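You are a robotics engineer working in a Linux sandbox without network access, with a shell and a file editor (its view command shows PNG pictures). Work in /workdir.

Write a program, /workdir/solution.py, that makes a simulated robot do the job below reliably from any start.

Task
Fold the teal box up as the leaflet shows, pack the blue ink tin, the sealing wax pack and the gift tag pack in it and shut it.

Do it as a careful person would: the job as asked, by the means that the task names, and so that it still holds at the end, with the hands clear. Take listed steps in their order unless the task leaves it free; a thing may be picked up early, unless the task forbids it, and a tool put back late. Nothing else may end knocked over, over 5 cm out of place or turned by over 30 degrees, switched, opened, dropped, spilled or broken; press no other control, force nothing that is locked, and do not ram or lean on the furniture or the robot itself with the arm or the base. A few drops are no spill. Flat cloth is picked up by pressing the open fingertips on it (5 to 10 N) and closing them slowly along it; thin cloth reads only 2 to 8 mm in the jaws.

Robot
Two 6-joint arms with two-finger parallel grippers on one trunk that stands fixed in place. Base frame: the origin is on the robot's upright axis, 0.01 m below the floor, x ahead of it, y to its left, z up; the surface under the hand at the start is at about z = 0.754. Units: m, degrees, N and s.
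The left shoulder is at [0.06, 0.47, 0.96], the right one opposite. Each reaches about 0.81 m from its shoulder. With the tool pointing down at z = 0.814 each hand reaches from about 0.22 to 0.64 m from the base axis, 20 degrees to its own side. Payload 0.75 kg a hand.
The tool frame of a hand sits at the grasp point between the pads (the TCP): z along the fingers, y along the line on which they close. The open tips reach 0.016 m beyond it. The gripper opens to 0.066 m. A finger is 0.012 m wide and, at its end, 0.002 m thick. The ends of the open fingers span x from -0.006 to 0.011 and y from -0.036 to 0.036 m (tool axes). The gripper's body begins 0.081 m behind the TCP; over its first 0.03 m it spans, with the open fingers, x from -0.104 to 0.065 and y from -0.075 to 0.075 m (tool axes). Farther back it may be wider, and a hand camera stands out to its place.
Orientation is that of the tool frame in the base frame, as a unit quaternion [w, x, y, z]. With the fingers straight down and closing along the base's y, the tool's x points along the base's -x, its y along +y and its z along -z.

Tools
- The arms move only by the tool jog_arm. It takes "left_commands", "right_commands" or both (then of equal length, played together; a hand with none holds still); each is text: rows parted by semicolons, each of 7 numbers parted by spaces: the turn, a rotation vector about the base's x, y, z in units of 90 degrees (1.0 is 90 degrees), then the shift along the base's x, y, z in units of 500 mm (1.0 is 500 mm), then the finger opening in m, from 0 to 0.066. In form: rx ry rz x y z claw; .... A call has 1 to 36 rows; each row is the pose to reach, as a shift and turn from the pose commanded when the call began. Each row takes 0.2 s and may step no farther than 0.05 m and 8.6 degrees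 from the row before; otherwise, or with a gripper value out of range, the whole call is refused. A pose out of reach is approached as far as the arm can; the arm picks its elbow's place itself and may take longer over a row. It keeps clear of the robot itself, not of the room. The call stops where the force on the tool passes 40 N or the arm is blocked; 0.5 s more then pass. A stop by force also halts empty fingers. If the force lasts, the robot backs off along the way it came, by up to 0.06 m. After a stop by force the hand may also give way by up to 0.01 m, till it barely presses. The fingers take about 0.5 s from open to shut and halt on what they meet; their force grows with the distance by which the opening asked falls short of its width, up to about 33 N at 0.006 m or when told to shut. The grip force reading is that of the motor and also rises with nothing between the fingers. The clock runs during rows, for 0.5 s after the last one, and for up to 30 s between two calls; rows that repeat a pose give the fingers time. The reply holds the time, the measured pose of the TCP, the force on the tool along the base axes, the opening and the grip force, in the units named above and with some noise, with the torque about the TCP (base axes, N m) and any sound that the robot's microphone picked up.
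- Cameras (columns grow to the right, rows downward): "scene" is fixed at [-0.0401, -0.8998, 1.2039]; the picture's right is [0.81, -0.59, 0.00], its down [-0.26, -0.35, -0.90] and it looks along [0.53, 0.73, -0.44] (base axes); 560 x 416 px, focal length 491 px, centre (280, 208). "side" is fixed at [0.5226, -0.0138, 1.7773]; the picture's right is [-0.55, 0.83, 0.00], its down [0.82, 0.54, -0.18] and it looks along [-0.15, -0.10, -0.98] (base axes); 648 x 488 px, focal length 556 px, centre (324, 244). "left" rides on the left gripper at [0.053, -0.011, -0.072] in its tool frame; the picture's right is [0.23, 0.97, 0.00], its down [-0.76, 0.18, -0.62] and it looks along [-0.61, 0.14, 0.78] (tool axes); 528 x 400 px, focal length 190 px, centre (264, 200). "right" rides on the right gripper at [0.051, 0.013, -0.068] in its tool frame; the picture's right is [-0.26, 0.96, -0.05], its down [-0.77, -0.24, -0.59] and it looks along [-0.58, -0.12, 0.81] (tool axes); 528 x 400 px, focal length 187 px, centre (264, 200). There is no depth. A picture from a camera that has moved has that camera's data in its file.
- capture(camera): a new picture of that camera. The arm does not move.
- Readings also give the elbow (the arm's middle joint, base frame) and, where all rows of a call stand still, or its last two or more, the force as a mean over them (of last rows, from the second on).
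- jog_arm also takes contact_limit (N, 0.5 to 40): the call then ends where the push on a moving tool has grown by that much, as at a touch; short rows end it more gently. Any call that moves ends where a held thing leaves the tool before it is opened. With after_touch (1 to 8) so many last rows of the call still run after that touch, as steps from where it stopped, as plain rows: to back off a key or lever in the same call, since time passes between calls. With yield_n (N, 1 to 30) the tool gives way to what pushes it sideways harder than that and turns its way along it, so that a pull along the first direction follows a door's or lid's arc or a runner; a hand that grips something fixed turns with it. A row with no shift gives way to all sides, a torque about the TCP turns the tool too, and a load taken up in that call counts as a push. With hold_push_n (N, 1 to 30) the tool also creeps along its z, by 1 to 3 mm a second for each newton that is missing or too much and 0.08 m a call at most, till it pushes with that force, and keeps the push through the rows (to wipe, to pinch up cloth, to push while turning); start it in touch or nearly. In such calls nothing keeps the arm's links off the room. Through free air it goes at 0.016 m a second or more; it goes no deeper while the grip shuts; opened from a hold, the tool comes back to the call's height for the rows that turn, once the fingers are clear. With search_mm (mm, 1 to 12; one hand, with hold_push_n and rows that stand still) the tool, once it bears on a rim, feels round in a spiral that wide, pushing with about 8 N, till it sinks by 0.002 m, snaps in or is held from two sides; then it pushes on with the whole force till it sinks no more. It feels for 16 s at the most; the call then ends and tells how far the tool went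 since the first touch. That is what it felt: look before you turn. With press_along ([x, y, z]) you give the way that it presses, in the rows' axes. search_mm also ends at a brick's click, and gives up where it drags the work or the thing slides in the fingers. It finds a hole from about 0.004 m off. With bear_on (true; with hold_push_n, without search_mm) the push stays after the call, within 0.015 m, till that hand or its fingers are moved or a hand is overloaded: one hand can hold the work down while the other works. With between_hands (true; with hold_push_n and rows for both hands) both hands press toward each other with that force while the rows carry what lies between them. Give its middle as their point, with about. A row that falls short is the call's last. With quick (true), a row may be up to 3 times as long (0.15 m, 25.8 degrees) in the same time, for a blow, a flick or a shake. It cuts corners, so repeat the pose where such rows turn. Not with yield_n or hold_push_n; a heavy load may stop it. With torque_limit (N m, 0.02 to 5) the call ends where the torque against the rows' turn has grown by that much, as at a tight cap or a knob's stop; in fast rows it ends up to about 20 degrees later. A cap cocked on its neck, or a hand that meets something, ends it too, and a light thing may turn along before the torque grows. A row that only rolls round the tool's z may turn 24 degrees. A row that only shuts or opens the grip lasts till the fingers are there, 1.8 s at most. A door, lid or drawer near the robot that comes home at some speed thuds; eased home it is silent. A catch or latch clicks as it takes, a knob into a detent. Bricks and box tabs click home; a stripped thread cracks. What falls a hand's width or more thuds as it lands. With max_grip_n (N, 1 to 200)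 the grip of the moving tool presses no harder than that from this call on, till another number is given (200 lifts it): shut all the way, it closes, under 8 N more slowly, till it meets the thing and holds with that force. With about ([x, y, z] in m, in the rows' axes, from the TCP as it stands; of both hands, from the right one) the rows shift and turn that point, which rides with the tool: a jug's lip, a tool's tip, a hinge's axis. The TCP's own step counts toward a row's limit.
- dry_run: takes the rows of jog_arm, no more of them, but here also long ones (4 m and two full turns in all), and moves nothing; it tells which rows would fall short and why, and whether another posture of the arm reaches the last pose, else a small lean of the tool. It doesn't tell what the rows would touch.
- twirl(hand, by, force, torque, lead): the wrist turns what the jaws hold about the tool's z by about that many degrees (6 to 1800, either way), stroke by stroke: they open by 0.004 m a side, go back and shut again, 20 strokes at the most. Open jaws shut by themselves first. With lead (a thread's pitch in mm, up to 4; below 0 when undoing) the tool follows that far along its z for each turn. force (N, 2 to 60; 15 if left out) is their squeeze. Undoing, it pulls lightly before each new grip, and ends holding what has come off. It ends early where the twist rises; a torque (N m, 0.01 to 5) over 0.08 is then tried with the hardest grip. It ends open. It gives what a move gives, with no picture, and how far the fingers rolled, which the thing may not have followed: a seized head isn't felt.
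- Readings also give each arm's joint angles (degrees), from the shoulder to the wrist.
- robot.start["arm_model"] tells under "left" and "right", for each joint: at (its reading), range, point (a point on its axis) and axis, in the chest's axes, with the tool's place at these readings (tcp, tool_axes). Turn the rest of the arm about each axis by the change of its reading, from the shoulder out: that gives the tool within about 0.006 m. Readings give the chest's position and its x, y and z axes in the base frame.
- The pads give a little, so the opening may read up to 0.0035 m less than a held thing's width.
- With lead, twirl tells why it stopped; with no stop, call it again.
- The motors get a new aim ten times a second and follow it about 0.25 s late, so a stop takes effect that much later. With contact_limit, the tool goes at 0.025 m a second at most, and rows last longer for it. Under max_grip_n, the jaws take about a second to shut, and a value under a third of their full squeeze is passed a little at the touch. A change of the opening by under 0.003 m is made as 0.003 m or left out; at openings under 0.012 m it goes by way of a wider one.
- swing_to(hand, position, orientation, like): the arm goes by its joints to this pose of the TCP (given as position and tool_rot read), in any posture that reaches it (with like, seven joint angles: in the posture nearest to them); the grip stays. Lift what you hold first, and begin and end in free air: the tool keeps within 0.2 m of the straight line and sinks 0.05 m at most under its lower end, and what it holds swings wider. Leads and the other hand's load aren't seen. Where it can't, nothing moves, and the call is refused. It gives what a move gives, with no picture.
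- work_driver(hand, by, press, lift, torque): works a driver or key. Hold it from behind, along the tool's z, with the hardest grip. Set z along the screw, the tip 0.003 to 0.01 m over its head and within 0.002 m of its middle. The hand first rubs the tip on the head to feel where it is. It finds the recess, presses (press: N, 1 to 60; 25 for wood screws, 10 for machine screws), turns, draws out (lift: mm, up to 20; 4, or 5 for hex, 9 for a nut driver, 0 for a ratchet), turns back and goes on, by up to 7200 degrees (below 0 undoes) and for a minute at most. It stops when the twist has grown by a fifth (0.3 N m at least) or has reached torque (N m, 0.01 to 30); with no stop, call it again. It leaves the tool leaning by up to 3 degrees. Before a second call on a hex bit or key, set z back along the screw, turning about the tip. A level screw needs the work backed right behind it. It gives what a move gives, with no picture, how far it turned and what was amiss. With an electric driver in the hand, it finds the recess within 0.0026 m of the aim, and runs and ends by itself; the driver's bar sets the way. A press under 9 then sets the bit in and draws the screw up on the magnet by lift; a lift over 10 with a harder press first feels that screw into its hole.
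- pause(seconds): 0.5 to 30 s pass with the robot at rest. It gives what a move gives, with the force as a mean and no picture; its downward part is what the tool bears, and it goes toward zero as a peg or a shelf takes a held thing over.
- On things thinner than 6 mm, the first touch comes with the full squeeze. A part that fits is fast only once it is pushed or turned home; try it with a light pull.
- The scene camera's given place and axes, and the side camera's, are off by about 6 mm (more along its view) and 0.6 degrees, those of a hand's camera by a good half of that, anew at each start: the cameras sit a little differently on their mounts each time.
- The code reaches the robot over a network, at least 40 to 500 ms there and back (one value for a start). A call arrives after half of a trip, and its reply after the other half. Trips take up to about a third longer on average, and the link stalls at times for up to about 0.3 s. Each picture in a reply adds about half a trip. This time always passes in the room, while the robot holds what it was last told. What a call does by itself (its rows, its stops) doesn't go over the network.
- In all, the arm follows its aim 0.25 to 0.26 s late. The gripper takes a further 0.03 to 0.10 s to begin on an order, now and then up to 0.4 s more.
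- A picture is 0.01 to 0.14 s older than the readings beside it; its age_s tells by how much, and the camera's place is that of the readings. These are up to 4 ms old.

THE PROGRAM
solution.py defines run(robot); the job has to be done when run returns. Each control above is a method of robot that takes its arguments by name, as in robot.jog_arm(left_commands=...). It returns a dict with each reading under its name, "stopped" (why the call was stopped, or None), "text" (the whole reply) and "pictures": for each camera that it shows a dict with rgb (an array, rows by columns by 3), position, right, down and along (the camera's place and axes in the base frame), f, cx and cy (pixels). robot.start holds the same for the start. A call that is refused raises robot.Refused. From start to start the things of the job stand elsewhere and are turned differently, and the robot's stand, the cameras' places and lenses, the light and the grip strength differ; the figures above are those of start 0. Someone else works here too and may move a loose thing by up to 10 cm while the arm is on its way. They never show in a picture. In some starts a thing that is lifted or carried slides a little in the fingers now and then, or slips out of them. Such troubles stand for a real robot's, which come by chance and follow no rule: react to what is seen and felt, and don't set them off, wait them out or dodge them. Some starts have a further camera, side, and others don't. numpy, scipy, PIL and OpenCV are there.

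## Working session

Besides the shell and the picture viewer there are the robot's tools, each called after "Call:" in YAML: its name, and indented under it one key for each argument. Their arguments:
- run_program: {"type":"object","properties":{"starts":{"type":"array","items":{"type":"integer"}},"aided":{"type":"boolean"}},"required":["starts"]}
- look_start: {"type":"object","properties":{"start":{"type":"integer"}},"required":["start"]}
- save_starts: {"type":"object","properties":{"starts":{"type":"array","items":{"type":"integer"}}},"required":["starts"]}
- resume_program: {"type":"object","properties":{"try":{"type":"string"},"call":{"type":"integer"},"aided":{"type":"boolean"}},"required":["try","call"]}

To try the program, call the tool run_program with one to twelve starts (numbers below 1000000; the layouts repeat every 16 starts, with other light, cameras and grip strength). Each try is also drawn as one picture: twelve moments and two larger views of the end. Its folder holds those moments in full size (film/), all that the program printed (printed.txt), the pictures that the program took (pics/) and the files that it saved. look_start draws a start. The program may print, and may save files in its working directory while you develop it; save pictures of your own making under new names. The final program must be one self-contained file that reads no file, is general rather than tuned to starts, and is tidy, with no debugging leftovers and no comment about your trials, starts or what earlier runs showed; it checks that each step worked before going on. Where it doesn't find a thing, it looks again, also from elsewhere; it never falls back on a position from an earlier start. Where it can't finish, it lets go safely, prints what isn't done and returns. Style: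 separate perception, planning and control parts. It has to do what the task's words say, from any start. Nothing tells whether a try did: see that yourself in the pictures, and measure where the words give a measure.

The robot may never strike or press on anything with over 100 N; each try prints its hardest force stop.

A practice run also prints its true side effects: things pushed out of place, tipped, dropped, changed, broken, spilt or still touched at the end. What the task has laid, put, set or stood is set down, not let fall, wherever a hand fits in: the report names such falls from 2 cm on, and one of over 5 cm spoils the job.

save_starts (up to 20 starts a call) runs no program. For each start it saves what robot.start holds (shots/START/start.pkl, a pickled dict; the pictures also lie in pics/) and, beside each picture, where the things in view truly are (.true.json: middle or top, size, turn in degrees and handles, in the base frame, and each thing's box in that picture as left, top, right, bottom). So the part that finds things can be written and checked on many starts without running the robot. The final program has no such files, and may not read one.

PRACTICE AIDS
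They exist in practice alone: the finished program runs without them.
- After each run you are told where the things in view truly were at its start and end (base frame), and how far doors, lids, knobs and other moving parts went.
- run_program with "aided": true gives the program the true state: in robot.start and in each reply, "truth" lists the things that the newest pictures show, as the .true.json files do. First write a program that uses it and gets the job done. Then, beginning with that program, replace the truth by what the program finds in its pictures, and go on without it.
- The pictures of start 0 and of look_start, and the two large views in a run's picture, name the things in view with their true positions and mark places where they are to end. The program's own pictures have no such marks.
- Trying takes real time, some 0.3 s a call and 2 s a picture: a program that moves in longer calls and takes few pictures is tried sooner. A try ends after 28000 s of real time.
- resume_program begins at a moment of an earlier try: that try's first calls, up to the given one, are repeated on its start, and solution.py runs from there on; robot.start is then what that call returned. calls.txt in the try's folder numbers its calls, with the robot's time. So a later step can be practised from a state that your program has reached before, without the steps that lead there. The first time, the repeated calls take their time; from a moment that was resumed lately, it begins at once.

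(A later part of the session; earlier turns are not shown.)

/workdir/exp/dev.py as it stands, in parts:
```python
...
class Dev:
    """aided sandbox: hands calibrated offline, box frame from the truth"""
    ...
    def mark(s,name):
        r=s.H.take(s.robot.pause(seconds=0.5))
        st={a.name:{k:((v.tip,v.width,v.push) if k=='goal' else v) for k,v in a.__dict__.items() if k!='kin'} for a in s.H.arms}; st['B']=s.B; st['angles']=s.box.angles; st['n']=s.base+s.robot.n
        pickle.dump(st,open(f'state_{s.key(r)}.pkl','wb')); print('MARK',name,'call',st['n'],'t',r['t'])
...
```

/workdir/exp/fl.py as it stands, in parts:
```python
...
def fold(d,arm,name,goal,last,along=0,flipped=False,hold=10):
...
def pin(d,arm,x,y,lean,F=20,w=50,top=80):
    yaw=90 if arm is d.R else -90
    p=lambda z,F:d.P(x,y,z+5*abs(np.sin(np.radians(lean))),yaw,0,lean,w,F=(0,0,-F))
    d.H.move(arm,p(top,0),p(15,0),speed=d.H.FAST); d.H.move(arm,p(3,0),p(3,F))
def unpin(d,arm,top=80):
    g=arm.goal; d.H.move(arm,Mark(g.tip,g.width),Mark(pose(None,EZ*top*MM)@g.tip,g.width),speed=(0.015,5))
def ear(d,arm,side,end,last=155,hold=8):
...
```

```bash
cd /workdir && cat src/c_control.py src/e_plan.py
```

```text
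# ======================================================================================
# Control
# ======================================================================================

OPEN = 0.066
TIP = pose(None, vec(3.6, 0, 16) * MM)     # the middle between the fingertips, in the tool frame


class Unfinished(Exception):
    """A step of the job could not be done."""


class Mark:
    """A waypoint: pose of the fingertips, opening, and the force that they are to exert."""

    def __init__(self, tip, width, push=(0, 0, 0)):
        self.tip, self.width, self.push = tip, width, np.asarray(push, float)

    def toward(self, other, s):
        return Mark(between(self.tip, other.tip, s), self.width + s * (other.width - self.width),
                    self.push + s * (other.push - self.push))


class Arm:
    """What is known of one arm: its calibration, its readings and its last command.

    All poses that come in or go out are true poses of the fingertips' middle.
    """

    SAG = np.radians(vec(0, 0, 0.85, 0, 0, 0))     # bending per metre of the hand's lever
    STIFFNESS = vec(175, 245, 250, 60, 100, 20)    # N m per radian

    def __init__(self, name, start):
        self.name = name
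        self.kin = Kinematics(start["arm_model"][name])
        self.calibration = np.zeros(11)    # joint offsets, shift and tilt of the base
        self.sense = np.zeros(6)           # which way each joint last moved, -1 to 1
        self.trim = np.zeros((2, 6))       # learnt part of the lag: its mean and its friction
        self.read(start)
        self.command = self.tool
        self.goal, self.goal_q = Mark(self.tip, OPEN), self.q

    def read(self, reply):
        w, x, y, z = reply[self.name + "_tool_rot"]
        self.tool = pose(Rotation.from_quat([x, y, z, w]).as_matrix(),
                         reply[self.name + "_position"])
        self.q = self.kin.inverse(self.tool)[0]
        self.opening = reply[self.name + "_width"]
        self.squeeze = reply[self.name + "_grasp_force"]
        self.force = np.array(reply[self.name + "_contact_force"])

    def levers(self, q):
        """The lever of the hand's weight about each joint."""
        tool, points, axes = self.kin.chain(q)
        arm = apply(tool, vec(0, 0, -0.1)) - points
        return axes[:, 1] * arm[:, 0] - axes[:, 0] * arm[:, 1]

    def base(self, calibration):
        r = rot(np.append(calibration[9:11], 0))
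        return pose(r, self.kin.shoulder - r @ self.kin.shoulder + calibration[6:9])

    def true_tool(self, q, calibration=None):
        c = self.calibration if calibration is None else calibration
        return self.base(c) @ self.kin.forward(q + c[:6] + self.SAG * self.levers(q))

    def joints_for(self, tip):
        """The motor angles that put the fingertips there, and the reach that is missing."""
        q, short = self.kin.inverse(inverse(self.base(self.calibration)) @ tip @ inverse(TIP))
        return q - self.calibration[:6] - self.SAG * self.levers(q), short

    @property
    def tip(self):
        return self.true_tool(self.q) @ TIP

    def lag(self, q):
        """Where the soft joints rest against their aim: (mean, half width of the dead band)."""
        g = self.levers(q)
        shoulder, elbow = 4.95 * g[1] - 2.05 * g[2] - g[4], 2.0 * g[2] - 0.5 * g[4]
        mean = vec(0, 0.05 + 0.61 * shoulder, elbow, 5 * g[3], 4 * g[4], 0)
        friction = vec(0.28, 0.05 + 0.39 * shoulder, 0.15 + 0.65 * elbow, 0.15, 0.12, 0.35)
        return np.radians(mean) + self.trim[0], np.radians(friction) + self.trim[1]

    def loaded_joints(self, mark):
        """The motor angles for a waypoint, with the joints wound up to give its push."""
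        q = self.joints_for(mark.tip)[0]
        tool, points, axes = self.kin.chain(q)
        torque = (np.cross(apply(tool, TIP[:3, 3]) - points, mark.push) * axes).sum(1)
        return q + torque / self.STIFFNESS

    def aim(self, mark):
        """The pose to command so that the fingertips come to rest at the waypoint."""
        q = self.loaded_joints(mark)
        self.sense = np.clip(self.sense + (q - self.goal_q) / np.radians(0.08), -1, 1)
        self.goal, self.goal_q = mark, q
        mean, friction = self.lag(q)
        return self.kin.forward(q - mean + self.sense * friction)

    def learn(self, rate):
        """Adapt the lag to where a move through free air came to rest."""
        miss = np.clip(self.q - self.goal_q, -0.01, 0.01) * (np.abs(self.sense) > 0.9)
        self.trim += 0.5 * rate * np.array([miss, -self.sense * miss])


class Hands:
    """Moves both arms along paths of fingertip poses."""

    FAST, WORK, SLOW = (0.030, 7.0), (0.008, 4.0), (0.004, 2.5)     # m and degrees per row
    MAX_ROWS = 36

    def __init__(self, robot):
        self.robot = robot
        self.left, self.right = Arm("left", robot.start), Arm("right", robot.start)
        self.arms = (self.left, self.right)
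        self.heard = ""

    def other(self, arm):
        return self.right if arm is self.left else self.left

    def take(self, reply):
        for arm in self.arms:
            arm.read(reply)
        self.heard += reply["text"]
        return reply

    def wait(self, seconds):
        self.take(self.robot.pause(seconds=seconds))

    def swing(self, arm, tip):
        """Go by the joints; afterwards the commanded pose is known exactly."""
        command = arm.aim(Mark(tip, arm.goal.width))
        x, y, z, w = Rotation.from_matrix(command[:3, :3]).as_quat().tolist()
        self.take(self.robot.swing_to(hand=arm.name, position=command[:3, 3].tolist(),
                                      orientation=[w, x, y, z]))
        arm.command = command

    def play(self, steps, **options):
        """Send {arm: [waypoint, ...]}, about a row each. True if it ran to its end."""
        queue = [[(arm.aim(mark), mark.width) for arm, mark in zip(steps, step)]
                 for step in zip(*steps.values())]
        while queue:
            queue = self.subdivided([arm.command for arm in steps], queue)
            batch = queue[:self.MAX_ROWS]
            text = {arm.name + "_commands": "; ".join(self.row(arm, *r[i]) for r in batch)
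                    for i, arm in enumerate(steps)}
            reply = self.take(self.robot.jog_arm(**text, **options))
            for arm, (command, _) in zip(steps, batch[-1]):
                arm.command = command
            if not reply["stopped"] and "out of reach" not in reply["text"]:
                queue = queue[len(batch):]
            elif "left the tool" in (reply["stopped"] or "") and len(steps) == 1:
                arm.command = arm.tool
                row = re.search(r"stopped in row (\d+)", reply["text"])
                queue = queue[int(row.group(1) if row else len(batch)) - 1:]
            else:
                for arm in steps:
                    arm.goal_q, arm.sense = arm.q, np.zeros(6)
                    self.swing(arm, pose(None, 0.004 * EZ) @ arm.tip)
                return False
        return True

    @staticmethod
    def subdivided(commands, queue):
        """The same rows, with more between those that step too far."""
        rows = []
        for row in queue:
            gaps = [gap(last, aim) for last, (aim, _) in zip(commands, row)]
            parts = int(max(max(d / 0.048, a / 8.3) for d, a in gaps)) + 1
            rows += [[(between(last, aim, (k + 1) / parts), width)
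                      for last, (aim, width) in zip(commands, row)] for k in range(parts)]
            commands = [aim for aim, _ in row]
        return rows

    @staticmethod
    def row(arm, command, width):
        turned = rotvec(command[:3, :3] @ arm.command[:3, :3].T) / (np.pi / 2)
        shifted = (command[:3, 3] - arm.command[:3, 3]) / 0.5
        return " ".join("%.6f" % v for v in (*turned, *shifted, np.clip(width, 0, OPEN)))

    def together(self, paths, speed=WORK, **options):
        """Follow {arm: [waypoint, ...]}; the arms pass their waypoints together."""
        steps = {arm: [] for arm in paths}
        last = [arm.goal for arm in paths]
        for marks in zip(*paths.values()):
            count = max(self.row_count(a, b, speed) for a, b in zip(last, marks))
            for arm, a, b in zip(paths, last, marks):
                steps[arm] += [a.toward(b, (k + 1) / count) for k in range(count)]
            last = marks
        return self.play(steps, **options)

    @staticmethod
    def row_count(a, b, speed):
        distance, angle = gap(a.tip, b.tip)
        distance = max(distance, abs(a.width - b.width) / 1.5,
                       np.linalg.norm(a.push - b.push) * MM)
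        return int(max(distance / speed[0], angle / speed[1])) + 1

    def move(self, arm, *path, speed=WORK, **options):
        return self.together({arm: path}, speed, **options)

# ======================================================================================
# Planning
# ======================================================================================

DOWN = np.diag([-1.0, 1, -1])      # fingers down, closing along y


def polar(radius, degrees):
    return radius * vec(np.cos(np.radians(degrees)), np.sin(np.radians(degrees)))


def bearing(v):
    return np.degrees(np.arctan2(v[1], v[0]))


class Fold:
    """One hand's strokes at a crease whose parent panel lies on the table.

    The inner fingertip pins the parent, `inset` mm from the crease. The hand tilts inward about
    it, and the outer finger carries the panel round.
    """

    PRESS = 20.0
    MAX_TILT = 48.0

    def __init__(self, box, name, along=0.0, flipped=False):
        self.frame = box.crease(name) @ pose(None, vec(0, along, 0) * MM)
        self.depth, self.angle = PANELS[name].depth, box.angles[name]
        self.roll = turn(EZ, 180 * flipped)

    def mark(self, inset, tilt, width, press=PRESS, lift=0.0, squeeze=0.0):
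        axes = turn(EY, -tilt) @ turn(EZ, 90) @ DOWN
        height = CARD / 2 + lift + 2 * np.sin(np.radians(max(tilt, 0)))
        middle = vec(-inset, 0, height) - axes[:, 1] * width / 2
        return Mark(self.frame @ pose(axes @ self.roll, middle * MM), (width - squeeze) * MM,
                    -press * EZ)

    def outer_face(self, inset, angle, radius):
        """A point of the panel's outer face, as seen from the inner fingertip."""
        return polar(radius, angle) + polar(CARD / 2, angle - 90) + vec(inset, -CARD / 2)

    def carry_edge(self, inset, last, tilt=0.0):
        """(tilt, width) pairs that keep the panel's edge on one spot of the outer finger."""
        spot = self.outer_face(inset, self.angle, self.depth) @ polar(1, tilt + 90)
        for angle in np.linspace(self.angle, last, int((last - self.angle) / 7) + 2):
            edge = self.outer_face(inset, angle, self.depth)
            tilt = bearing(edge) - np.degrees(np.arcsin(min(1, spot / np.linalg.norm(edge))))
            tilt = min(tilt, self.MAX_TILT)
            yield tilt, edge @ polar(1, tilt) - 0.09 * edge @ polar(1, tilt + 90)

    def carry_face(self, inset, last):
        """(tilt, width) pairs that keep the outer fingertip on one spot of the panel's face."""
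        for angle in np.linspace(85, last, 8):
            spot = self.outer_face(inset, angle, 0.63 * self.depth) - vec(0, 1)
            yield bearing(spot), np.linalg.norm(spot)

    def span(self, inset):
        return self.outer_face(inset, self.angle, self.depth)[0]
```

```bash
cd /workdir && cat exp/dev.py exp/fl.py exp/e13.py; cat lib.py show.py
```

```text
# ---- development helpers
import pickle, os, time
class Rec:
    def __init__(self, robot):
        self._r=robot; self.start=robot.start; self.Refused=robot.Refused; self.n=0
        self._f=open('log.pkl','wb'); self._dump('start',{},robot.start); self.truth={}; self._tr(robot.start); self.note=None
    def _tr(self,r):
        for t in r.get('truth') or []: self.truth[t['name'].replace('teal box ','')]=t
    def _dump(self,name,kw,r):
        q=dict(r); q['pictures']={k:{a:b for a,b in v.items() if a!='rgb'} for k,v in r.get('pictures',{}).items()}
        pickle.dump((self.n,name,kw,q,self.__dict__.get('note')),self._f); self._f.flush()
    def __getattr__(self,name):
        f=getattr(self._r,name)
        def g(**kw):
            self.n+=1
            r=f(**kw); self._dump(name,kw,r); self._tr(r); self.note=None
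            if 'out of reach' in r['text']:
                self.bad=self.__dict__.get('bad',0)+1
                if self.bad>2: raise Exception([l for l in r['text'].split('\n') if 'reach' in l])
            return r
        return g

np.set_printoptions(precision=1,suppress=True,linewidth=200)
DOWN=np.diag([-1.,1,-1])
SHORT={'left side':'LS','right side':'RS','left front ear':'LFE','right front ear':'RFE','left back ear':'LBE','right back ear':'RBE','front wall':'FW','wall top':'WT','inner wall':'IW','back wall':'BW','lid':'LID','left lid wing':'LW','right lid wing':'RW','lid flap':'FL'}
REF={'teal box':('centre',0,0),'back wall':('pivot',0,-81.6),'front wall':('pivot',0,81.6),'left side':('pivot',94,0),'right side':('pivot',-94,0),'inside':('top',0,-1.8)}
class Dev:
    """aided sandbox: hands calibrated offline, box frame from the truth"""
    def __init__(s,robot,start=1):
        s.robot=robot=Rec(robot); s.H=Hands(robot); s.L,s.R=s.H.arms; s.z={1:0.7518,6:0.7458}[start]
        s.B=None; s.base=0
        t=robot.start.get('t',0)
        if t>0:
            import glob
            key=s.key(robot.start)
            st=pickle.load(open(glob.glob(f'/workdir/runs/*/state_{key}.pkl')[-1],'rb'))
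            for a in s.H.arms: a.__dict__.update(st[a.name]); a.goal=Mark(*a.goal)
            s.B=st['B']; s.base=st['n']; s.old=st.get('angles',{})
        else:
            cal=pickle.load(open('/workdir/tmp/calx.pkl','rb'))
            for a in s.H.arms:
                x=cal[start,a.name]; a.calibration=np.r_[x[:6],x[12:17]]; a.SAG=np.r_[0,x[17:21],0]
                s.H.swing(a,a.tip)
            s.frame(robot.start['truth'])
    def changed(s,k,v):
        o=s.__dict__.setdefault('shown',{})
        if abs(o.get(k,0)-v)>1.5: o[k]=v; return True
    def key(s,r): return '%.4f_%.4f_%.4f_%.4f'%(r['left_position'][0],r['left_position'][2],r['right_position'][0],r['right_position'][2]) if 0 else '%.1f'%r['t']
    def mark(s,name):
        r=s.H.take(s.robot.pause(seconds=0.5))
        st={a.name:{k:((v.tip,v.width,v.push) if k=='goal' else v) for k,v in a.__dict__.items() if k!='kin'} for a in s.H.arms}; st['B']=s.B; st['angles']=s.box.angles; st['n']=s.base+s.robot.n
        pickle.dump(st,open(f'state_{s.key(r)}.pkl','wb')); print('MARK',name,'call',st['n'],'t',r['t'])
    def frame(s,truth):
        T={t['name'].replace('teal box ',''):t for t in truth}
        pts=[(complex(*r[1:])/1000,complex(*T[n][r[0]][:2])) for n,r in REF.items() if n in T]
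        if len(pts)<2: return T
        a,b=np.array(pts).T
        ang=np.angle(np.sum((b-b.mean())*np.conj(a-a.mean()))+(0.004*np.exp(1j*np.radians(T['teal box']['yaw']+180)) if 'teal box' in T else 0)); o=b.mean()-a.mean()*np.exp(1j*ang)
        s.B=pose(rot(EZ*ang),[o.real,o.imag,s.z]); return T
    def P(s,x,y,z,yaw=0,lx=0,ly=0,w=0,f=0,F=(0,0,0)):
        """tip pose in box mm; lx, ly: the hand's top leans toward +X, +Y; off: the point placed lies at this tool y"""
        R=(turn(EY,lx)@turn(EX,-ly) if abs(np.sin(np.radians(yaw)))>.7 else turn(EX,-ly)@turn(EY,lx))@turn(EZ,yaw)@DOWN
        return Mark(s.B@pose(R,vec(x,y,z)*MM-R[:,1]*f*w/2*MM),w*MM,s.B[:3,:3]@np.array(F,float))
    @property
    def box(s):
        a=dict.fromkeys(CREASES,0.0); a.update(s.__dict__.get('old',{}))
        for k,t in s.robot.truth.items():
            k=k.replace('left','far').replace('right','near').replace('lid wing','wing')
            if k in a: a[k]=t['now']
        return Box(s.B,a)
    def look(s,label='',cams=('side',),update=True):
        for c in cams: r=s.robot.capture(camera=c)
        B=s.B; T=s.frame(r['truth']); d=inverse(B)@s.B
        if not update: s.B=B
        snd=[l.replace('approached as far as the arm can','')[:130] for l in s.H.heard.split('\n') if any(k in l for k in ('sound','click','stopped','short','clear','heard'))]; s.H.heard=''
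        print(s.base+s.robot.n,label,' '.join('%s=%.0f'%(v,T[k]['now']) for k,v in SHORT.items() if k in T and s.changed(k,T[k]['now'])),'| box %.0f %.0f %.1f'%(*(d[:2,3]*1000),np.degrees(np.arctan2(d[1,0],d[0,0]))),'tilt %s'%T['teal box']['tilt'] if T.get('teal box',{}).get('tilt') else '',
              *['| %s e %.0f %.0f %.0f w%.0f g%.0f F %.0f %.0f %.0f'%(a.name[0],*(s.B[:3,:3].T@(a.tip-a.goal.tip)[:3,3]*1000),a.opening*1000,a.squeeze,*(s.B[:3,:3].T@a.force)) for a in s.__dict__.get('only',s.H.arms) if a.tip[2,3]<0.97],*snd)
        return {SHORT[k]:t['now'] for k,t in T.items() if k in SHORT}
def drag(d,x,y,yaw):
    H=d.H; P=d.P
    def pins(z,F): return {d.L:P(0,165,z+2,-90,0,25,60,F=(0,0,-F)),d.R:P(0,-200,z,90,0,0,60,F=(0,0,-F))}
    seq=lambda l:{a:[p[a] for p in l] for a in H.arms}
    H.together(seq([pins(40,0)]),H.FAST); H.together(seq([pins(3,0),pins(3,8)]))
    B0=d.B; B1=pose(turn(EZ,yaw),(x,y,B0[2,3])); l=[]
    for s in np.linspace(0,1,6): d.B=between(B0,B1,s); l.append(pins(3,8))
    H.together(seq(l+[pins(3,0),pins(40,0)])); d.look('dragged')
    H.together({d.L:[P(0,260,150,-90,0,0,60)],d.R:[P(0,-150,90,90,0,0,60)]},H.FAST)
def fold(d,arm,name,goal,last,along=0,flipped=False,hold=10):
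    H=d.H; d.only=[arm]
    flipped=min((False,True),key=lambda fl:abs(arm.joints_for(Fold(d.box,name,along,fl).mark(20,20,50).tip)[0][5]-arm.q[5]*.3))
    for k in range(8):
        f=Fold(d.box,name,along,flipped)
        if name=='inner wall': f.angle+=d.box.angles['wall top']
        top=f.depth*np.sin(np.radians(min(f.angle,90)))+12
        if f.angle>goal: break
        if f.angle<20: a=min(14,63-f.depth); wo=min(66,f.span(a)+5); t=-np.degrees(2.9/f.span(a))
        elif f.angle<55:
            a=min(24,63-f.span(0)); wo=min(66,f.span(a)+6); t=0
            path=[f.mark(a,*p) for p in f.carry_edge(a,min(120,f.angle+75))]; back=path[:3:-1]
        else:
            a=min(f.depth-4,68-f.span(0)); wo=66; t=0
            path=[f.mark(a,15,min(66,a+24))]+[f.mark(a,*p) for p in f.carry_face(a,last)]; back=path[::-1]
        a0=min(a,wo-f.span(0)-4)
        H.move(arm,f.mark(a0,t,wo,0,max(top,70*(k==0))),f.mark(a0,t,wo,0,top),speed=H.FAST)
        H.move(arm,f.mark(a0,t,wo,0,max(top-20,4)),f.mark((a0+a)/2,t,wo,0,2),f.mark(a,t,wo,0),f.mark(a,t,wo))
        if f.angle<20:
            w=f.span(a); tw=list(f.carry_edge(a,f.angle+min(last,52),t))
            H.move(arm,f.mark(a,t,w,20,squeeze=8),speed=H.SLOW,max_grip_n=6)
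            H.move(arm,f.mark(a,t+4,w,26,squeeze=8),speed=H.SLOW); F=np.clip(26+27-arm.force[2],22,36)
            H.move(arm,f.mark(a,t+6,w,F,squeeze=12),speed=H.SLOW,max_grip_n=14)
            H.move(arm,*[f.mark(a,tt,ww-min(tt/8,4),F-tt/6,squeeze=9) for tt,ww in tw[2:]],speed=(0.01,4)); d.look('pinch '+name,(arm.name,'side'),False)
            t,w=tw[-1]; back=[f.mark(a,t,w+6,10),f.mark(a,t-20,66,10)]
        else:
            H.move(arm,*path,speed=(0.01,7)); d.look('fold '+name,(arm.name,'side'),False)
            if f.angle>=55: H.wait(hold)
        H.move(arm,*back,f.mark(a,0,66,5),f.mark(a,0,66,0),f.mark(a,0,66,0,8),f.mark(15,0,66,0,f.depth+12),speed=(0.012,7),max_grip_n=200); d.look('  rest',(arm.name,'side'))
    H.move(arm,f.mark(15,0,66,0,75),speed=H.FAST)
def pin(d,arm,x,y,lean,F=20,w=50,top=80):
    yaw=90 if arm is d.R else -90
    p=lambda z,F:d.P(x,y,z+5*abs(np.sin(np.radians(lean))),yaw,0,lean,w,F=(0,0,-F))
    d.H.move(arm,p(top,0),p(15,0),speed=d.H.FAST); d.H.move(arm,p(3,0),p(3,F))
def unpin(d,arm,top=80):
    g=arm.goal; d.H.move(arm,Mark(g.tip,g.width),Mark(pose(None,EZ*top*MM)@g.tip,g.width),speed=(0.015,5))
def ear(d,arm,side,end,last=155,hold=8):
    H=d.H; d.only=[arm]; name=f'{side} {end} ear'; s=1 if side=='far' else -1; e=1 if end=='front' else -1
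    T=d.box.place(side+' side'); yaw=90 if arm is d.R else -90
    def M(ui,v,h=35,uo=None):
        uo=max(ui+2,2) if uo is None else uo
        p=apply(T,vec(s*(94+h),e*(78.3+v),1.5-(ui+uo)/2)*MM)
        return Mark(pose(d.B[:3,:3]@turn(EZ,yaw)@DOWN,p),(uo-ui)*MM)
    def A(th):
        c=polar(38,th+90)+polar(1.5,th); return M(c[0]+np.interp(th,[70,110],[9,1.4]),c[1]+10)
    H.move(arm,M(20,45,80),M(20,45),speed=H.FAST)
    H.move(arm,*[A(t) for t in np.linspace(0,90,7)]); d.look(name+' 90',(arm.name,'side'),False)
    H.move(arm,*[A(t) for t in np.linspace(100,last,5)]); d.look('  end',(arm.name,'scene','side'),False); H.wait(hold)
    H.move(arm,*[A(t) for t in np.linspace(last,110,4)],M(-36,25,35,8),M(-36,25,80,8),speed=(0.012,5)); d.look('  rest',(arm.name,'side'))
def run(robot):
    d=Dev(robot); H=d.H; R=d.R; L=d.L; P=d.P
    fold(d,R,'lid flap',88,168)
    fold(d,R,'far wing',88,168); fold(d,R,'far side',78,142,-20); 
    fold(d,R,'near wing',88,168); fold(d,R,'near side',78,142,20); d.mark('sides')
    pin(d,L,0,110,25); ear(d,R,'far','back'); ear(d,R,'near','back'); unpin(d,L); d.mark('back ears')
    pin(d,R,0,-110,-20); ear(d,L,'far','front'); ear(d,L,'near','front'); unpin(d,R); d.mark('ears')
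import pickle,glob,sys,json
from PIL import Image
for f in sorted(glob.glob('/workdir/src/*.py')): exec(compile(open(f).read(),f,'exec'))
np.set_printoptions(precision=2,suppress=True,linewidth=200)
def load(run):
    out=[]
    with open(f'/workdir/runs/{run}/log.pkl','rb') as f:
        while True:
            try: out.append(pickle.load(f))
            except Exception: break
    files=sorted([f for f in glob.glob(f'/workdir/runs/{run}/pics/*.png')],key=lambda f:int(f.split('/')[-1].split('_')[0]))
    caps=[o for o in out if o[1]=='capture']
    for o,f in zip(caps,files[len(files)-len(caps):]):
        for p in o[3]['pictures'].values(): p['file']=f
    return out
def meas(r,h):
    q=r[h+'_tool_rot']; return pose(Rotation.from_quat(q[1:]+q[:1]).as_matrix(), r[h+'_position'])
def getpic(r):
    p=dict(list(r['pictures'].values())[0]); p['rgb']=np.array(Image.open(p['file']).convert('RGB')); return p
def trueframe(i):
    T={}
    for f in glob.glob(f'/workdir/shots/{i}/pics/*.true.json'):
        for t in json.load(open(f))['things']: T[t['name'].replace('teal box ','')]=t
    ref={'back wall':((0,-108.3),(0,-81.6)),'front wall':((0,108.1),(0,81.6)),'inner wall':((0,167.5),(0,141.3)),'left side':((120.5,0),(94,0)),'right side':((-120.5,0),(-94,0)),'wall top':((0,138),(0,134.5)),
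    'left back ear':((120.5,-107.5),(121.3,-78.3)),'right back ear':((-120.5,-107.5),(-121.3,-78.3)),'left front ear':((120.5,107.5),(121.3,78.3)),'right front ear':((-120.5,107.5),(-121.3,78.3))}
    A=[];B=[]
    for n,(c,p) in ref.items():
        if n in T: A+=[c,p];B+=[T[n]['centre'],T[n]['pivot']]
    A=np.array(A)/1000;B=np.array(B);a=A[:,0]+1j*A[:,1];b=B[:,0]+1j*B[:,1]
    ang=np.angle(np.sum((b-b.mean())*np.conj(a-a.mean()))); o=b.mean()-a.mean()*np.exp(1j*ang)
    z=(sum(T['teal box']['foot_top_z'])+T['teal box']['centre'][2])/3-0.0015
    return pose(rot(EZ*ang),[o.real,o.imag,z]),T
"""show.py RUN|last cols cams [first last]: pictures of a run, fixed cameras cropped round the box"""
from lib import *
import os
run=sys.argv[1]
if run=='last': run=max(glob.glob('/workdir/runs/*/log.pkl'),key=os.path.getmtime).split('/')[-2]
cols=int(sys.argv[2]); cams=sys.argv[3].split(','); 
L=load(run); c=trueframe(int(run.split('start')[1].split('_')[0])%16)[0][:3,3]+[0,float(os.environ.get('DY',0)),0.04]; ims=[]
W=int(os.environ.get('W',400)); Hh=int(W*.76); span=float(os.environ.get('SPAN',0.19))
for n,name,kw,r,note in L:
    for t in r.get('truth') or []:
        if t['name']=='teal box': c=np.array(t['centre'])+[0,float(os.environ.get('DY',0)),0.04]
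    if name=='capture' and kw['camera'] in cams:
        p=getpic(r); im=p['rgb']
        if kw['camera'] in ('scene','side'):
            d=c-p['position']; z=d@p['along']; u=p['cx']+p['f']*(d@p['right'])/z; v=p['cy']+p['f']*(d@p['down'])/z; s=W/(2*span*p['f']/z)
            a=0 if kw['camera']=='scene' else np.degrees(np.arctan2(p['right'][0],-p['right'][1]))
            M=cv2.getRotationMatrix2D((u,v),a,s); M[:,2]+=[W/2-u,Hh/2-v]
            im=cv2.warpAffine(im,M,(W,Hh),flags=cv2.INTER_CUBIC)
        else: im=cv2.resize(im,(W,Hh),interpolation=cv2.INTER_AREA)
        im=(255*(im/255.)**0.75).astype('u1'); cv2.putText(im,str(n),(3,14),0,0.5,(255,255,0),1); ims.append(im)
if len(sys.argv)>4: ims=eval('ims['+sys.argv[4]+']') if ':' in sys.argv[4] else [ims[int(i)] for i in sys.argv[4].split(',')]
while len(ims)%cols: ims.append(ims[0]*0)
Image.fromarray(np.vstack([np.hstack(ims[i:i+cols]) for i in range(0,len(ims),cols)])).save('/workdir/tmp/m.png')
```

```bash
cd /workdir && sed -i 's/F=np.clip(26+27-arm.force\[2\],22,36)/F=np.clip(26+26-arm.force[2],22,31)/' exp/fl.py && cat > exp/e13.py <<'E'
def run(robot):
    d=Dev(robot); H=d.H; R=d.R; L=d.L; P=d.P
    fold(d,R,'near wing',88,168); fold(d,R,'near side',78,142,20); d.mark('near')
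    fold(d,R,'lid flap',88,168)
    fold(d,R,'far wing',88,168); fold(d,R,'far side',78,142,-20); 
    d.mark('sides')
    pin(d,L,0,110,25); ear(d,R,'far','back'); d.mark('ear1'); ear(d,R,'near','back'); unpin(d,L); d.mark('back ears')
    pin(d,R,0,-110,-20); ear(d,L,'far','front'); ear(d,L,'near','front'); unpin(d,R); d.mark('ears')
E
./mk e13
```

```text
(no output)
```

Call:
resume_program:
  try: "027_start1"
  call: 74
  aided: true

```text
start 1: the program ran to its end; ended at 577 s after 259 calls; force stops 2, the hardest at 42 N; side effects: none; picture: runs/029_start1/film.png
truly, at the start (base frame, m): teal box middle [0.333, -0.059, 0.753], turned -173.0 degrees; blue ink tin middle [0.344, 0.212, 0.765], turned 32.0 degrees; teal box inside top [0.333, -0.061, 0.755], turned -173.0 degrees; sealing wax pack middle [0.328, 0.29, 0.766], turned -6.0 degrees; gift tag pack middle [0.337, 0.364, 0.764], turned 171.0 degrees; teal box front wall middle [0.32, 0.048, 0.753], turned to -0.0 degrees (shut 90.0, open 0.0); teal box wall top middle [0.317, 0.078, 0.753], turned to -0.0 degrees (shut 90.0, open 0.0); teal box left front ear middle [0.44, 0.062, 0.753], turned to -0.0 degrees (shut 90.0, open 0.0); teal box inner wall middle [0.313, 0.107, 0.753], turned to -0.0 degrees (shut 90.0, open 0.0); teal box left side middle [0.453, -0.045, 0.753], turned to 0.0 degrees (shut 90.0, open 0.0); teal box right front ear middle [0.201, 0.033, 0.753], turned to -0.0 degrees (shut 90.0, open 0.0); teal box right side middle [0.213, -0.073, 0.753], turned to 0.0 degrees (shut 90.0, open 0.0); teal box back wall middle [0.346, -0.167, 0.753], turned to -0.0 degrees (shut 90.0, open 0.0); teal box left back ear middle [0.465, -0.152, 0.753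], turned to 0.0 degrees (shut 90.0, open 0.0); teal box right back ear middle [0.226, -0.18, 0.753], turned to 0.0 degrees (shut 90.0, open 0.0); picking tray middle [0.342, 0.292, 0.758], turned -7.0 degrees
truly, at the end (base frame, m): teal box middle [0.372, -0.1, 0.753], turned 175.0 degrees; blue ink tin middle [0.344, 0.212, 0.765], turned 32.0 degrees; teal box inside top [0.372, -0.102, 0.755], turned 175.0 degrees; sealing wax pack middle [0.328, 0.29, 0.766], turned -6.0 degrees; gift tag pack middle [0.337, 0.364, 0.764], turned 171.0 degrees; teal box right front ear middle [0.285, 0.016, 0.78], turned to 3.1 degrees (shut 90.0, open 0.0); teal box back wall middle [0.363, -0.208, 0.753], turned to 0.0 degrees (shut 90.0, open 0.0); teal box right side middle [0.274, -0.091, 0.78], turned to 80.5 degrees (shut 90.0, open 0.0); teal box left back ear middle [0.461, -0.216, 0.779], turned to 0.7 degrees (shut 90.0, open 0.0); teal box right back ear middle [0.265, -0.199, 0.78], turned to 0.8 degrees (shut 90.0, open 0.0); teal box front wall middle [0.381, 0.008, 0.753], turned to -0.1 degrees (shut 90.0, open 0.0); teal box wall top middle [0.384, 0.038, 0.753], turned to 1.1 degrees (shut 90.0, open 0.0); teal box lid middle [0.354, -0.31, 0.753], turned to 0.0 degrees (shut 90.0, open 0.0); teal box inner wall middle [0.387, 0.067, 0.754], turned to 1.3 degrees (shut 90.0, open 0.0); teal box left lid wing middle [0.44, -0.321, 0.774], turned to 97.5 degrees (shut 90.0, open 0.0); teal box right lid wing middle [0.266, -0.306, 0.774], turned to 94.4 degrees (shut 90.0, open 0.0)
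truly, parts that move: teal box front wall turns from 90 (shut) to 0 (open) degrees: -0 at the start, -3 to 0.3 on the way, -0.1 at the end; teal box wall top turns from 90 (shut) to 0 (open) degrees: -0 at the start, -0 to 1.5 on the way, 1.1 at the end; teal box left front ear turns from 90 (shut) to 0 (open) degrees: -0 at the start, -18.2 to 0.7 on the way, -7.3 at the end; teal box inner wall turns from 90 (shut) to 0 (open) degrees: -0 at the start, -0 to 1.4 on the way, 1.3 at the end; teal box left side turns from 90 (shut) to 0 (open) degrees: 0 at the start, 0 to 142.7 on the way, 79.9 at the end; teal box right front ear turns from 90 (shut) to 0 (open) degrees: -0 at the start, -7.9 to 5.9 on the way, 3.1 at the end; teal box right side turns from 90 (shut) to 0 (open) degrees: 0 at the start, 0 to 138.5 on the way, 80.5 at the end; teal box back wall turns from 90 (shut) to 0 (open) degrees: -0 at the start, -1.4 to 0.8 on the way, 0 at the end
0 -2 16
187   rest FL=92 | box 0 0 -0.0  | r e 1 1 -0 w64 g0 F 0 1 -3
196 pinch far wing LW=56 | box -6 1 -2.0  | r e 0 -3 -2 w40 g11 F 8 0 13
199   rest LW=25 | box -7 1 -2.1  | r e 1 -0 0 w66 g0 F 1 1 -4
204 fold far wing LW=100 | box -2 -0 -0.0  | r e 0 0 -2 w39 g0 F 1 1 21
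207   rest LW=52 | box -3 -1 -0.0  | r e 0 1 0 w66 g0 F -0 0 -5
212 fold far wing LW=111 | box -4 0 -1.0  | r e 1 -2 -1 w16 g2 F 7 2 10
215   rest LW=59 | box -7 1 -1.2  | r e 1 2 1 w66 g0 F 1 1 -3
220 fold far wing LW=163 | box -1 -1 -0.3  | r e 1 -1 0 w16 g11 F -7 -4 23
224   rest LW=98 | box -1 -1 0.0  | r e -1 2 1 w64 g0 F 0 0 -3
233 pinch far side LS=7 RS=80 | box -2 -1 -0.6  | r e -3 -1 -4 w45 g0 F 4 5 16
236   rest  | box -3 -1 -0.6  | r e 0 -0 1 w65 g0 F 2 1 -4
244 pinch far side LS=49 | box -8 -2 -1.6  | r e 2 -3 -2 w50 g12 F 7 6 15
247   rest LS=21 | box -10 -2 -1.3  | r e 1 -1 1 w66 g0 F 1 0 -4
252 fold far side LS=72 | box -10 -1 0.3  | r e 4 -4 1 w45 g10 F 6 2 20
255   rest LS=37 | box -11 -2 0.3  | r e 2 -2 1 w66 g0 F -0 1 -4
260 fold far side LS=111 | box -0 -0 -0.1  | r e 2 -1 -1 w32 g0 F 4 3 20
263   rest LS=59 | box -3 -1 0.6  | r e -1 1 0 w66 g0 F 0 1 -4
269 fold far side LS=142 LFE=-16 LBE=-16 | box 1 -1 0.1  | r e 2 -2 -1 w23 g4 F 5 5 14 stopped in row 13 (right hand): the held thing left the tool; the commanded pose is now the measured onet: 454.1
273   rest LS=85 LFE=-7 LBE=-7 | box -3 -0 0.6  | r e 3 6 10 w66 g0 F 2 2 -3
MARK sides call 275 t 473.2
281 far back ear 90 LBE=1 | box 1 -2 -0.2  | r e 2 6 10 w36 g0 F -5 -5 2
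285   end  | box 1 -2 -0.2  | r e 3 3 9 w18 g0 F -5 -5 2
289   rest  | box 1 -2 -0.2  | r e 3 6 9 w45 g0 F -0 0 -4
MARK ear1 call 290 t 499.4
294 near back ear 90 RS=83 RBE=4 | box 0 0 -0.0  | r e 2 4 9 w35 g0 F -2 -5 1
298   end  | box 0 0 -0.0  | r e 2 6 10 w18 g0 F -2 -6 1
302   rest RS=80 | box 0 0 -0.0  | r e 4 5 9 w44 g0 F 1 1 -4
MARK back ears call 304 t 524.9
311 far front ear 90 LS=80 | box 0 -0 0.1  | l e -16 18 9 w36 g0 F -5 5 2 left hand out of reach, : row 5 (row 5: joint 2 at its end (1 is at the shoulder); short by 0.003 m and 1.0 degrees)
315   end  | box 0 -0 0.1  | l e -40 46 -12 w18 g0 F -3 4 1
319   rest  | box 0 -0 0.1  | l e -16 19 -9 w45 g0 F 0 -0 -4
323 near front ear 90 RS=124 RFE=5 RBE=-0 FW=-3 | box 1 -1 -0.4 tilt 1 | l e -5 0 -1 w35 g0 F -6 11 3
327   end RS=107 RFE=2 FW=-0 | box 1 -1 -0.4  | l e -3 0 0 w18 g0 F -4 11 2
331   rest RS=80 RFE=3 | box 5 1 -2.1  | l e -1 -1 1 w45 g0 F -1 -1 -4
MARK ears call 333 t 577.4
```

```bash
cd /workdir && ./last | head -50; W=400 SPAN=0.2 ./py show.py last 5 right,left,side,scene -28:
```

```text
runs/029_start1/
82 pinch near wing RS=15 LW=15 RW=62 FL=16 | box -0 0 -0.0  | r e -9 1 -1 w41 g10 F -11 -3 29
85   rest RW=30 | box 8 1 1.1  | r e -0 -1 -0 w66 g0 F 0 0 -4
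90 fold near wing RW=106 | box -0 -0 -0.2  | r e 0 0 -1 w37 g0 F -4 -1 22
93   rest RW=54 | box 0 0 0.0  | r e 1 -1 -0 w66 g0 F 1 -1 -4
98 fold near wing RW=116 | box -0 0 0.3  | r e -6 -1 -0 w16 g4 F -10 -3 27
101   rest RW=61 | box 6 1 0.2  | r e 1 -1 0 w66 g0 F 1 -2 -5
106 fold near wing RW=158 | box 0 0 -0.0  | r e -4 -0 1 w17 g16 F 2 1 18
110   rest RW=95 | box 1 1 0.1  | r e 1 -2 -1 w66 g0 F 6 2 -3
119 pinch near side RS=61 | box -0 0 0.2  | r e -9 -1 -1 w47 g13 F -10 -8 24
122   rest RS=28 | box 7 1 -0.2  | r e 1 -0 -1 w66 g0 F -0 1 -2
127 fold near side RS=98 | box 2 0 -0.1  | r e -4 -1 -2 w36 g0 F -8 -7 25
130   rest RS=50 | box 5 1 -0.3  | r e 1 -0 0 w66 g0 F -1 -0 -3
135 fold near side RS=121 | box -2 0 0.1  | r e -2 -1 -1 w20 g0 F -7 -5 25
138   rest RS=63 | box 2 1 0.1  | r e 1 1 -0 w66 g0 F 1 -1 -4
143 fold near side RS=138 RFE=-8 RBE=-8 | box 0 0 0.0  | r e -5 -1 -1 w24 g0 F -9 -7 24
148   rest RS=133 RFE=-1 RBE=-1 | box -1 0 0.3  | r e -0 -1 -4 w32 g2 F -6 -5 1 stopped in row 3 (right hand): the force on the tool passed its limit at 40 N (the readings are from after the stop); the commande stopped (right hand): the held thing left the too
MARK near call 150 t 248.5
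159 pinch lid flap FL=57 | box 9 2 0.0  | r e -4 -10 -2 w40 g12 F -8 -7 21 stopped in row 8 (right hand): the force on the tool passed its limit at 42 N (the readings are from after the stop); the commande
162   rest FL=26 | box 8 10 0.8  | r e -0 -1 -1 w66 g0 F 0 -0 -4
167 fold lid flap FL=102 | box -0 -0 0.0  | r e -0 0 -2 w38 g0 F -2 -2 22
170   rest FL=54 | box -0 1 0.3  | r e -0 -0 1 w66 g0 F -0 2 -4
175 fold lid flap FL=121 | box 0 -0 -0.3  | r e -1 -5 -1 w16 g5 F -6 -6 24
178   rest FL=64 | box -1 6 -0.0  | r e 0 1 -0 w66 g0 F -0 1 -4
183 fold lid flap FL=156 | box -0 -1 -0.0  | r e -1 -6 1 w18 g22 F -0 -2 16
187   rest FL=92 | box 0 0 -0.0  | r e 1 1 -0 w64 g0 F 0 1 -3
196 pinch far wing LW=56 | box -6 1 -2.0  | r e 0 -3 -2 w40 g11 F 8 0 13
199   rest LW=25 | box -7 1 -2.1  | r e 1 -0 0 w66 g0 F 1 1 -4
204 fold far wing LW=100 | box -2 -0 -0.0  | r e 0 0 -2 w39 g0 F 1 1 21
207   rest LW=52 | box -3 -1 -0.0  | r e 0 1 0 w66 g0 F -0 0 -5
212 fold far wing LW=111 | box -4 0 -1.0  | r e 1 -2 -1 w16 g2 F 7 2 10
215   rest LW=59 | box -7 1 -1.2  | r e 1 2 1 w66 g0 F 1 1 -3
220 fold far wing LW=163 | box -1 -1 -0.3  | r e 1 -1 0 w16 g11 F -7 -4 23
224   rest LW=98 | box -1 -1 0.0  | r e -1 2 1 w64 g0 F 0 0 -3
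233 pinch far side LS=7 RS=80 | box -2 -1 -0.6  | r e -3 -1 -4 w45 g0 F 4 5 16
236   rest  | box -3 -1 -0.6  | r e 0 -0 1 w65 g0 F 2 1 -4
244 pinch far side LS=49 | box -8 -2 -1.6  | r e 2 -3 -2 w50 g12 F 7 6 15
247   rest LS=21 | box -10 -2 -1.3  | r e 1 -1 1 w66 g0 F 1 0 -4
252 fold far side LS=72 | box -10 -1 0.3  | r e 4 -4 1 w45 g10 F 6 2 20
255   rest LS=37 | box -11 -2 0.3  | r e 2 -2 1 w66 g0 F -0 1 -4
260 fold far side LS=111 | box -0 -0 -0.1  | r e 2 -1 -1 w32 g0 F 4 3 20
263   rest LS=59 | box -3 -1 0.6  | r e -1 1 0 w66 g0 F 0 1 -4
269 fold far side LS=142 LFE=-16 LBE=-16 | box 1 -1 0.1  | r e 2 -2 -1 w23 g4 F 5 5 14 stopped in row 13 (right hand): the held thing left the tool; the commanded pose is now the measured onet: 454.1
273   rest LS=85 LFE=-7 LBE=-7 | box -3 -0 0.6  | r e 3 6 10 w66 g0 F 2 2 -3
MARK sides call 275 t 473.2
281 far back ear 90 LBE=1 | box 1 -2 -0.2  | r e 2 6 10 w36 g0 F -5 -5 2
285   end  | box 1 -2 -0.2  | r e 3 3 9 w18 g0 F -5 -5 2
289   rest  | box 1 -2 -0.2  | r e 3 6 9 w45 g0 F -0 0 -4
MARK ear1 call 290 t 499.4
294 near back ear 90 RS=83 RBE=4 | box 0 0 -0.0  | r e 2 4 9 w35 g0 F -2 -5 1
```

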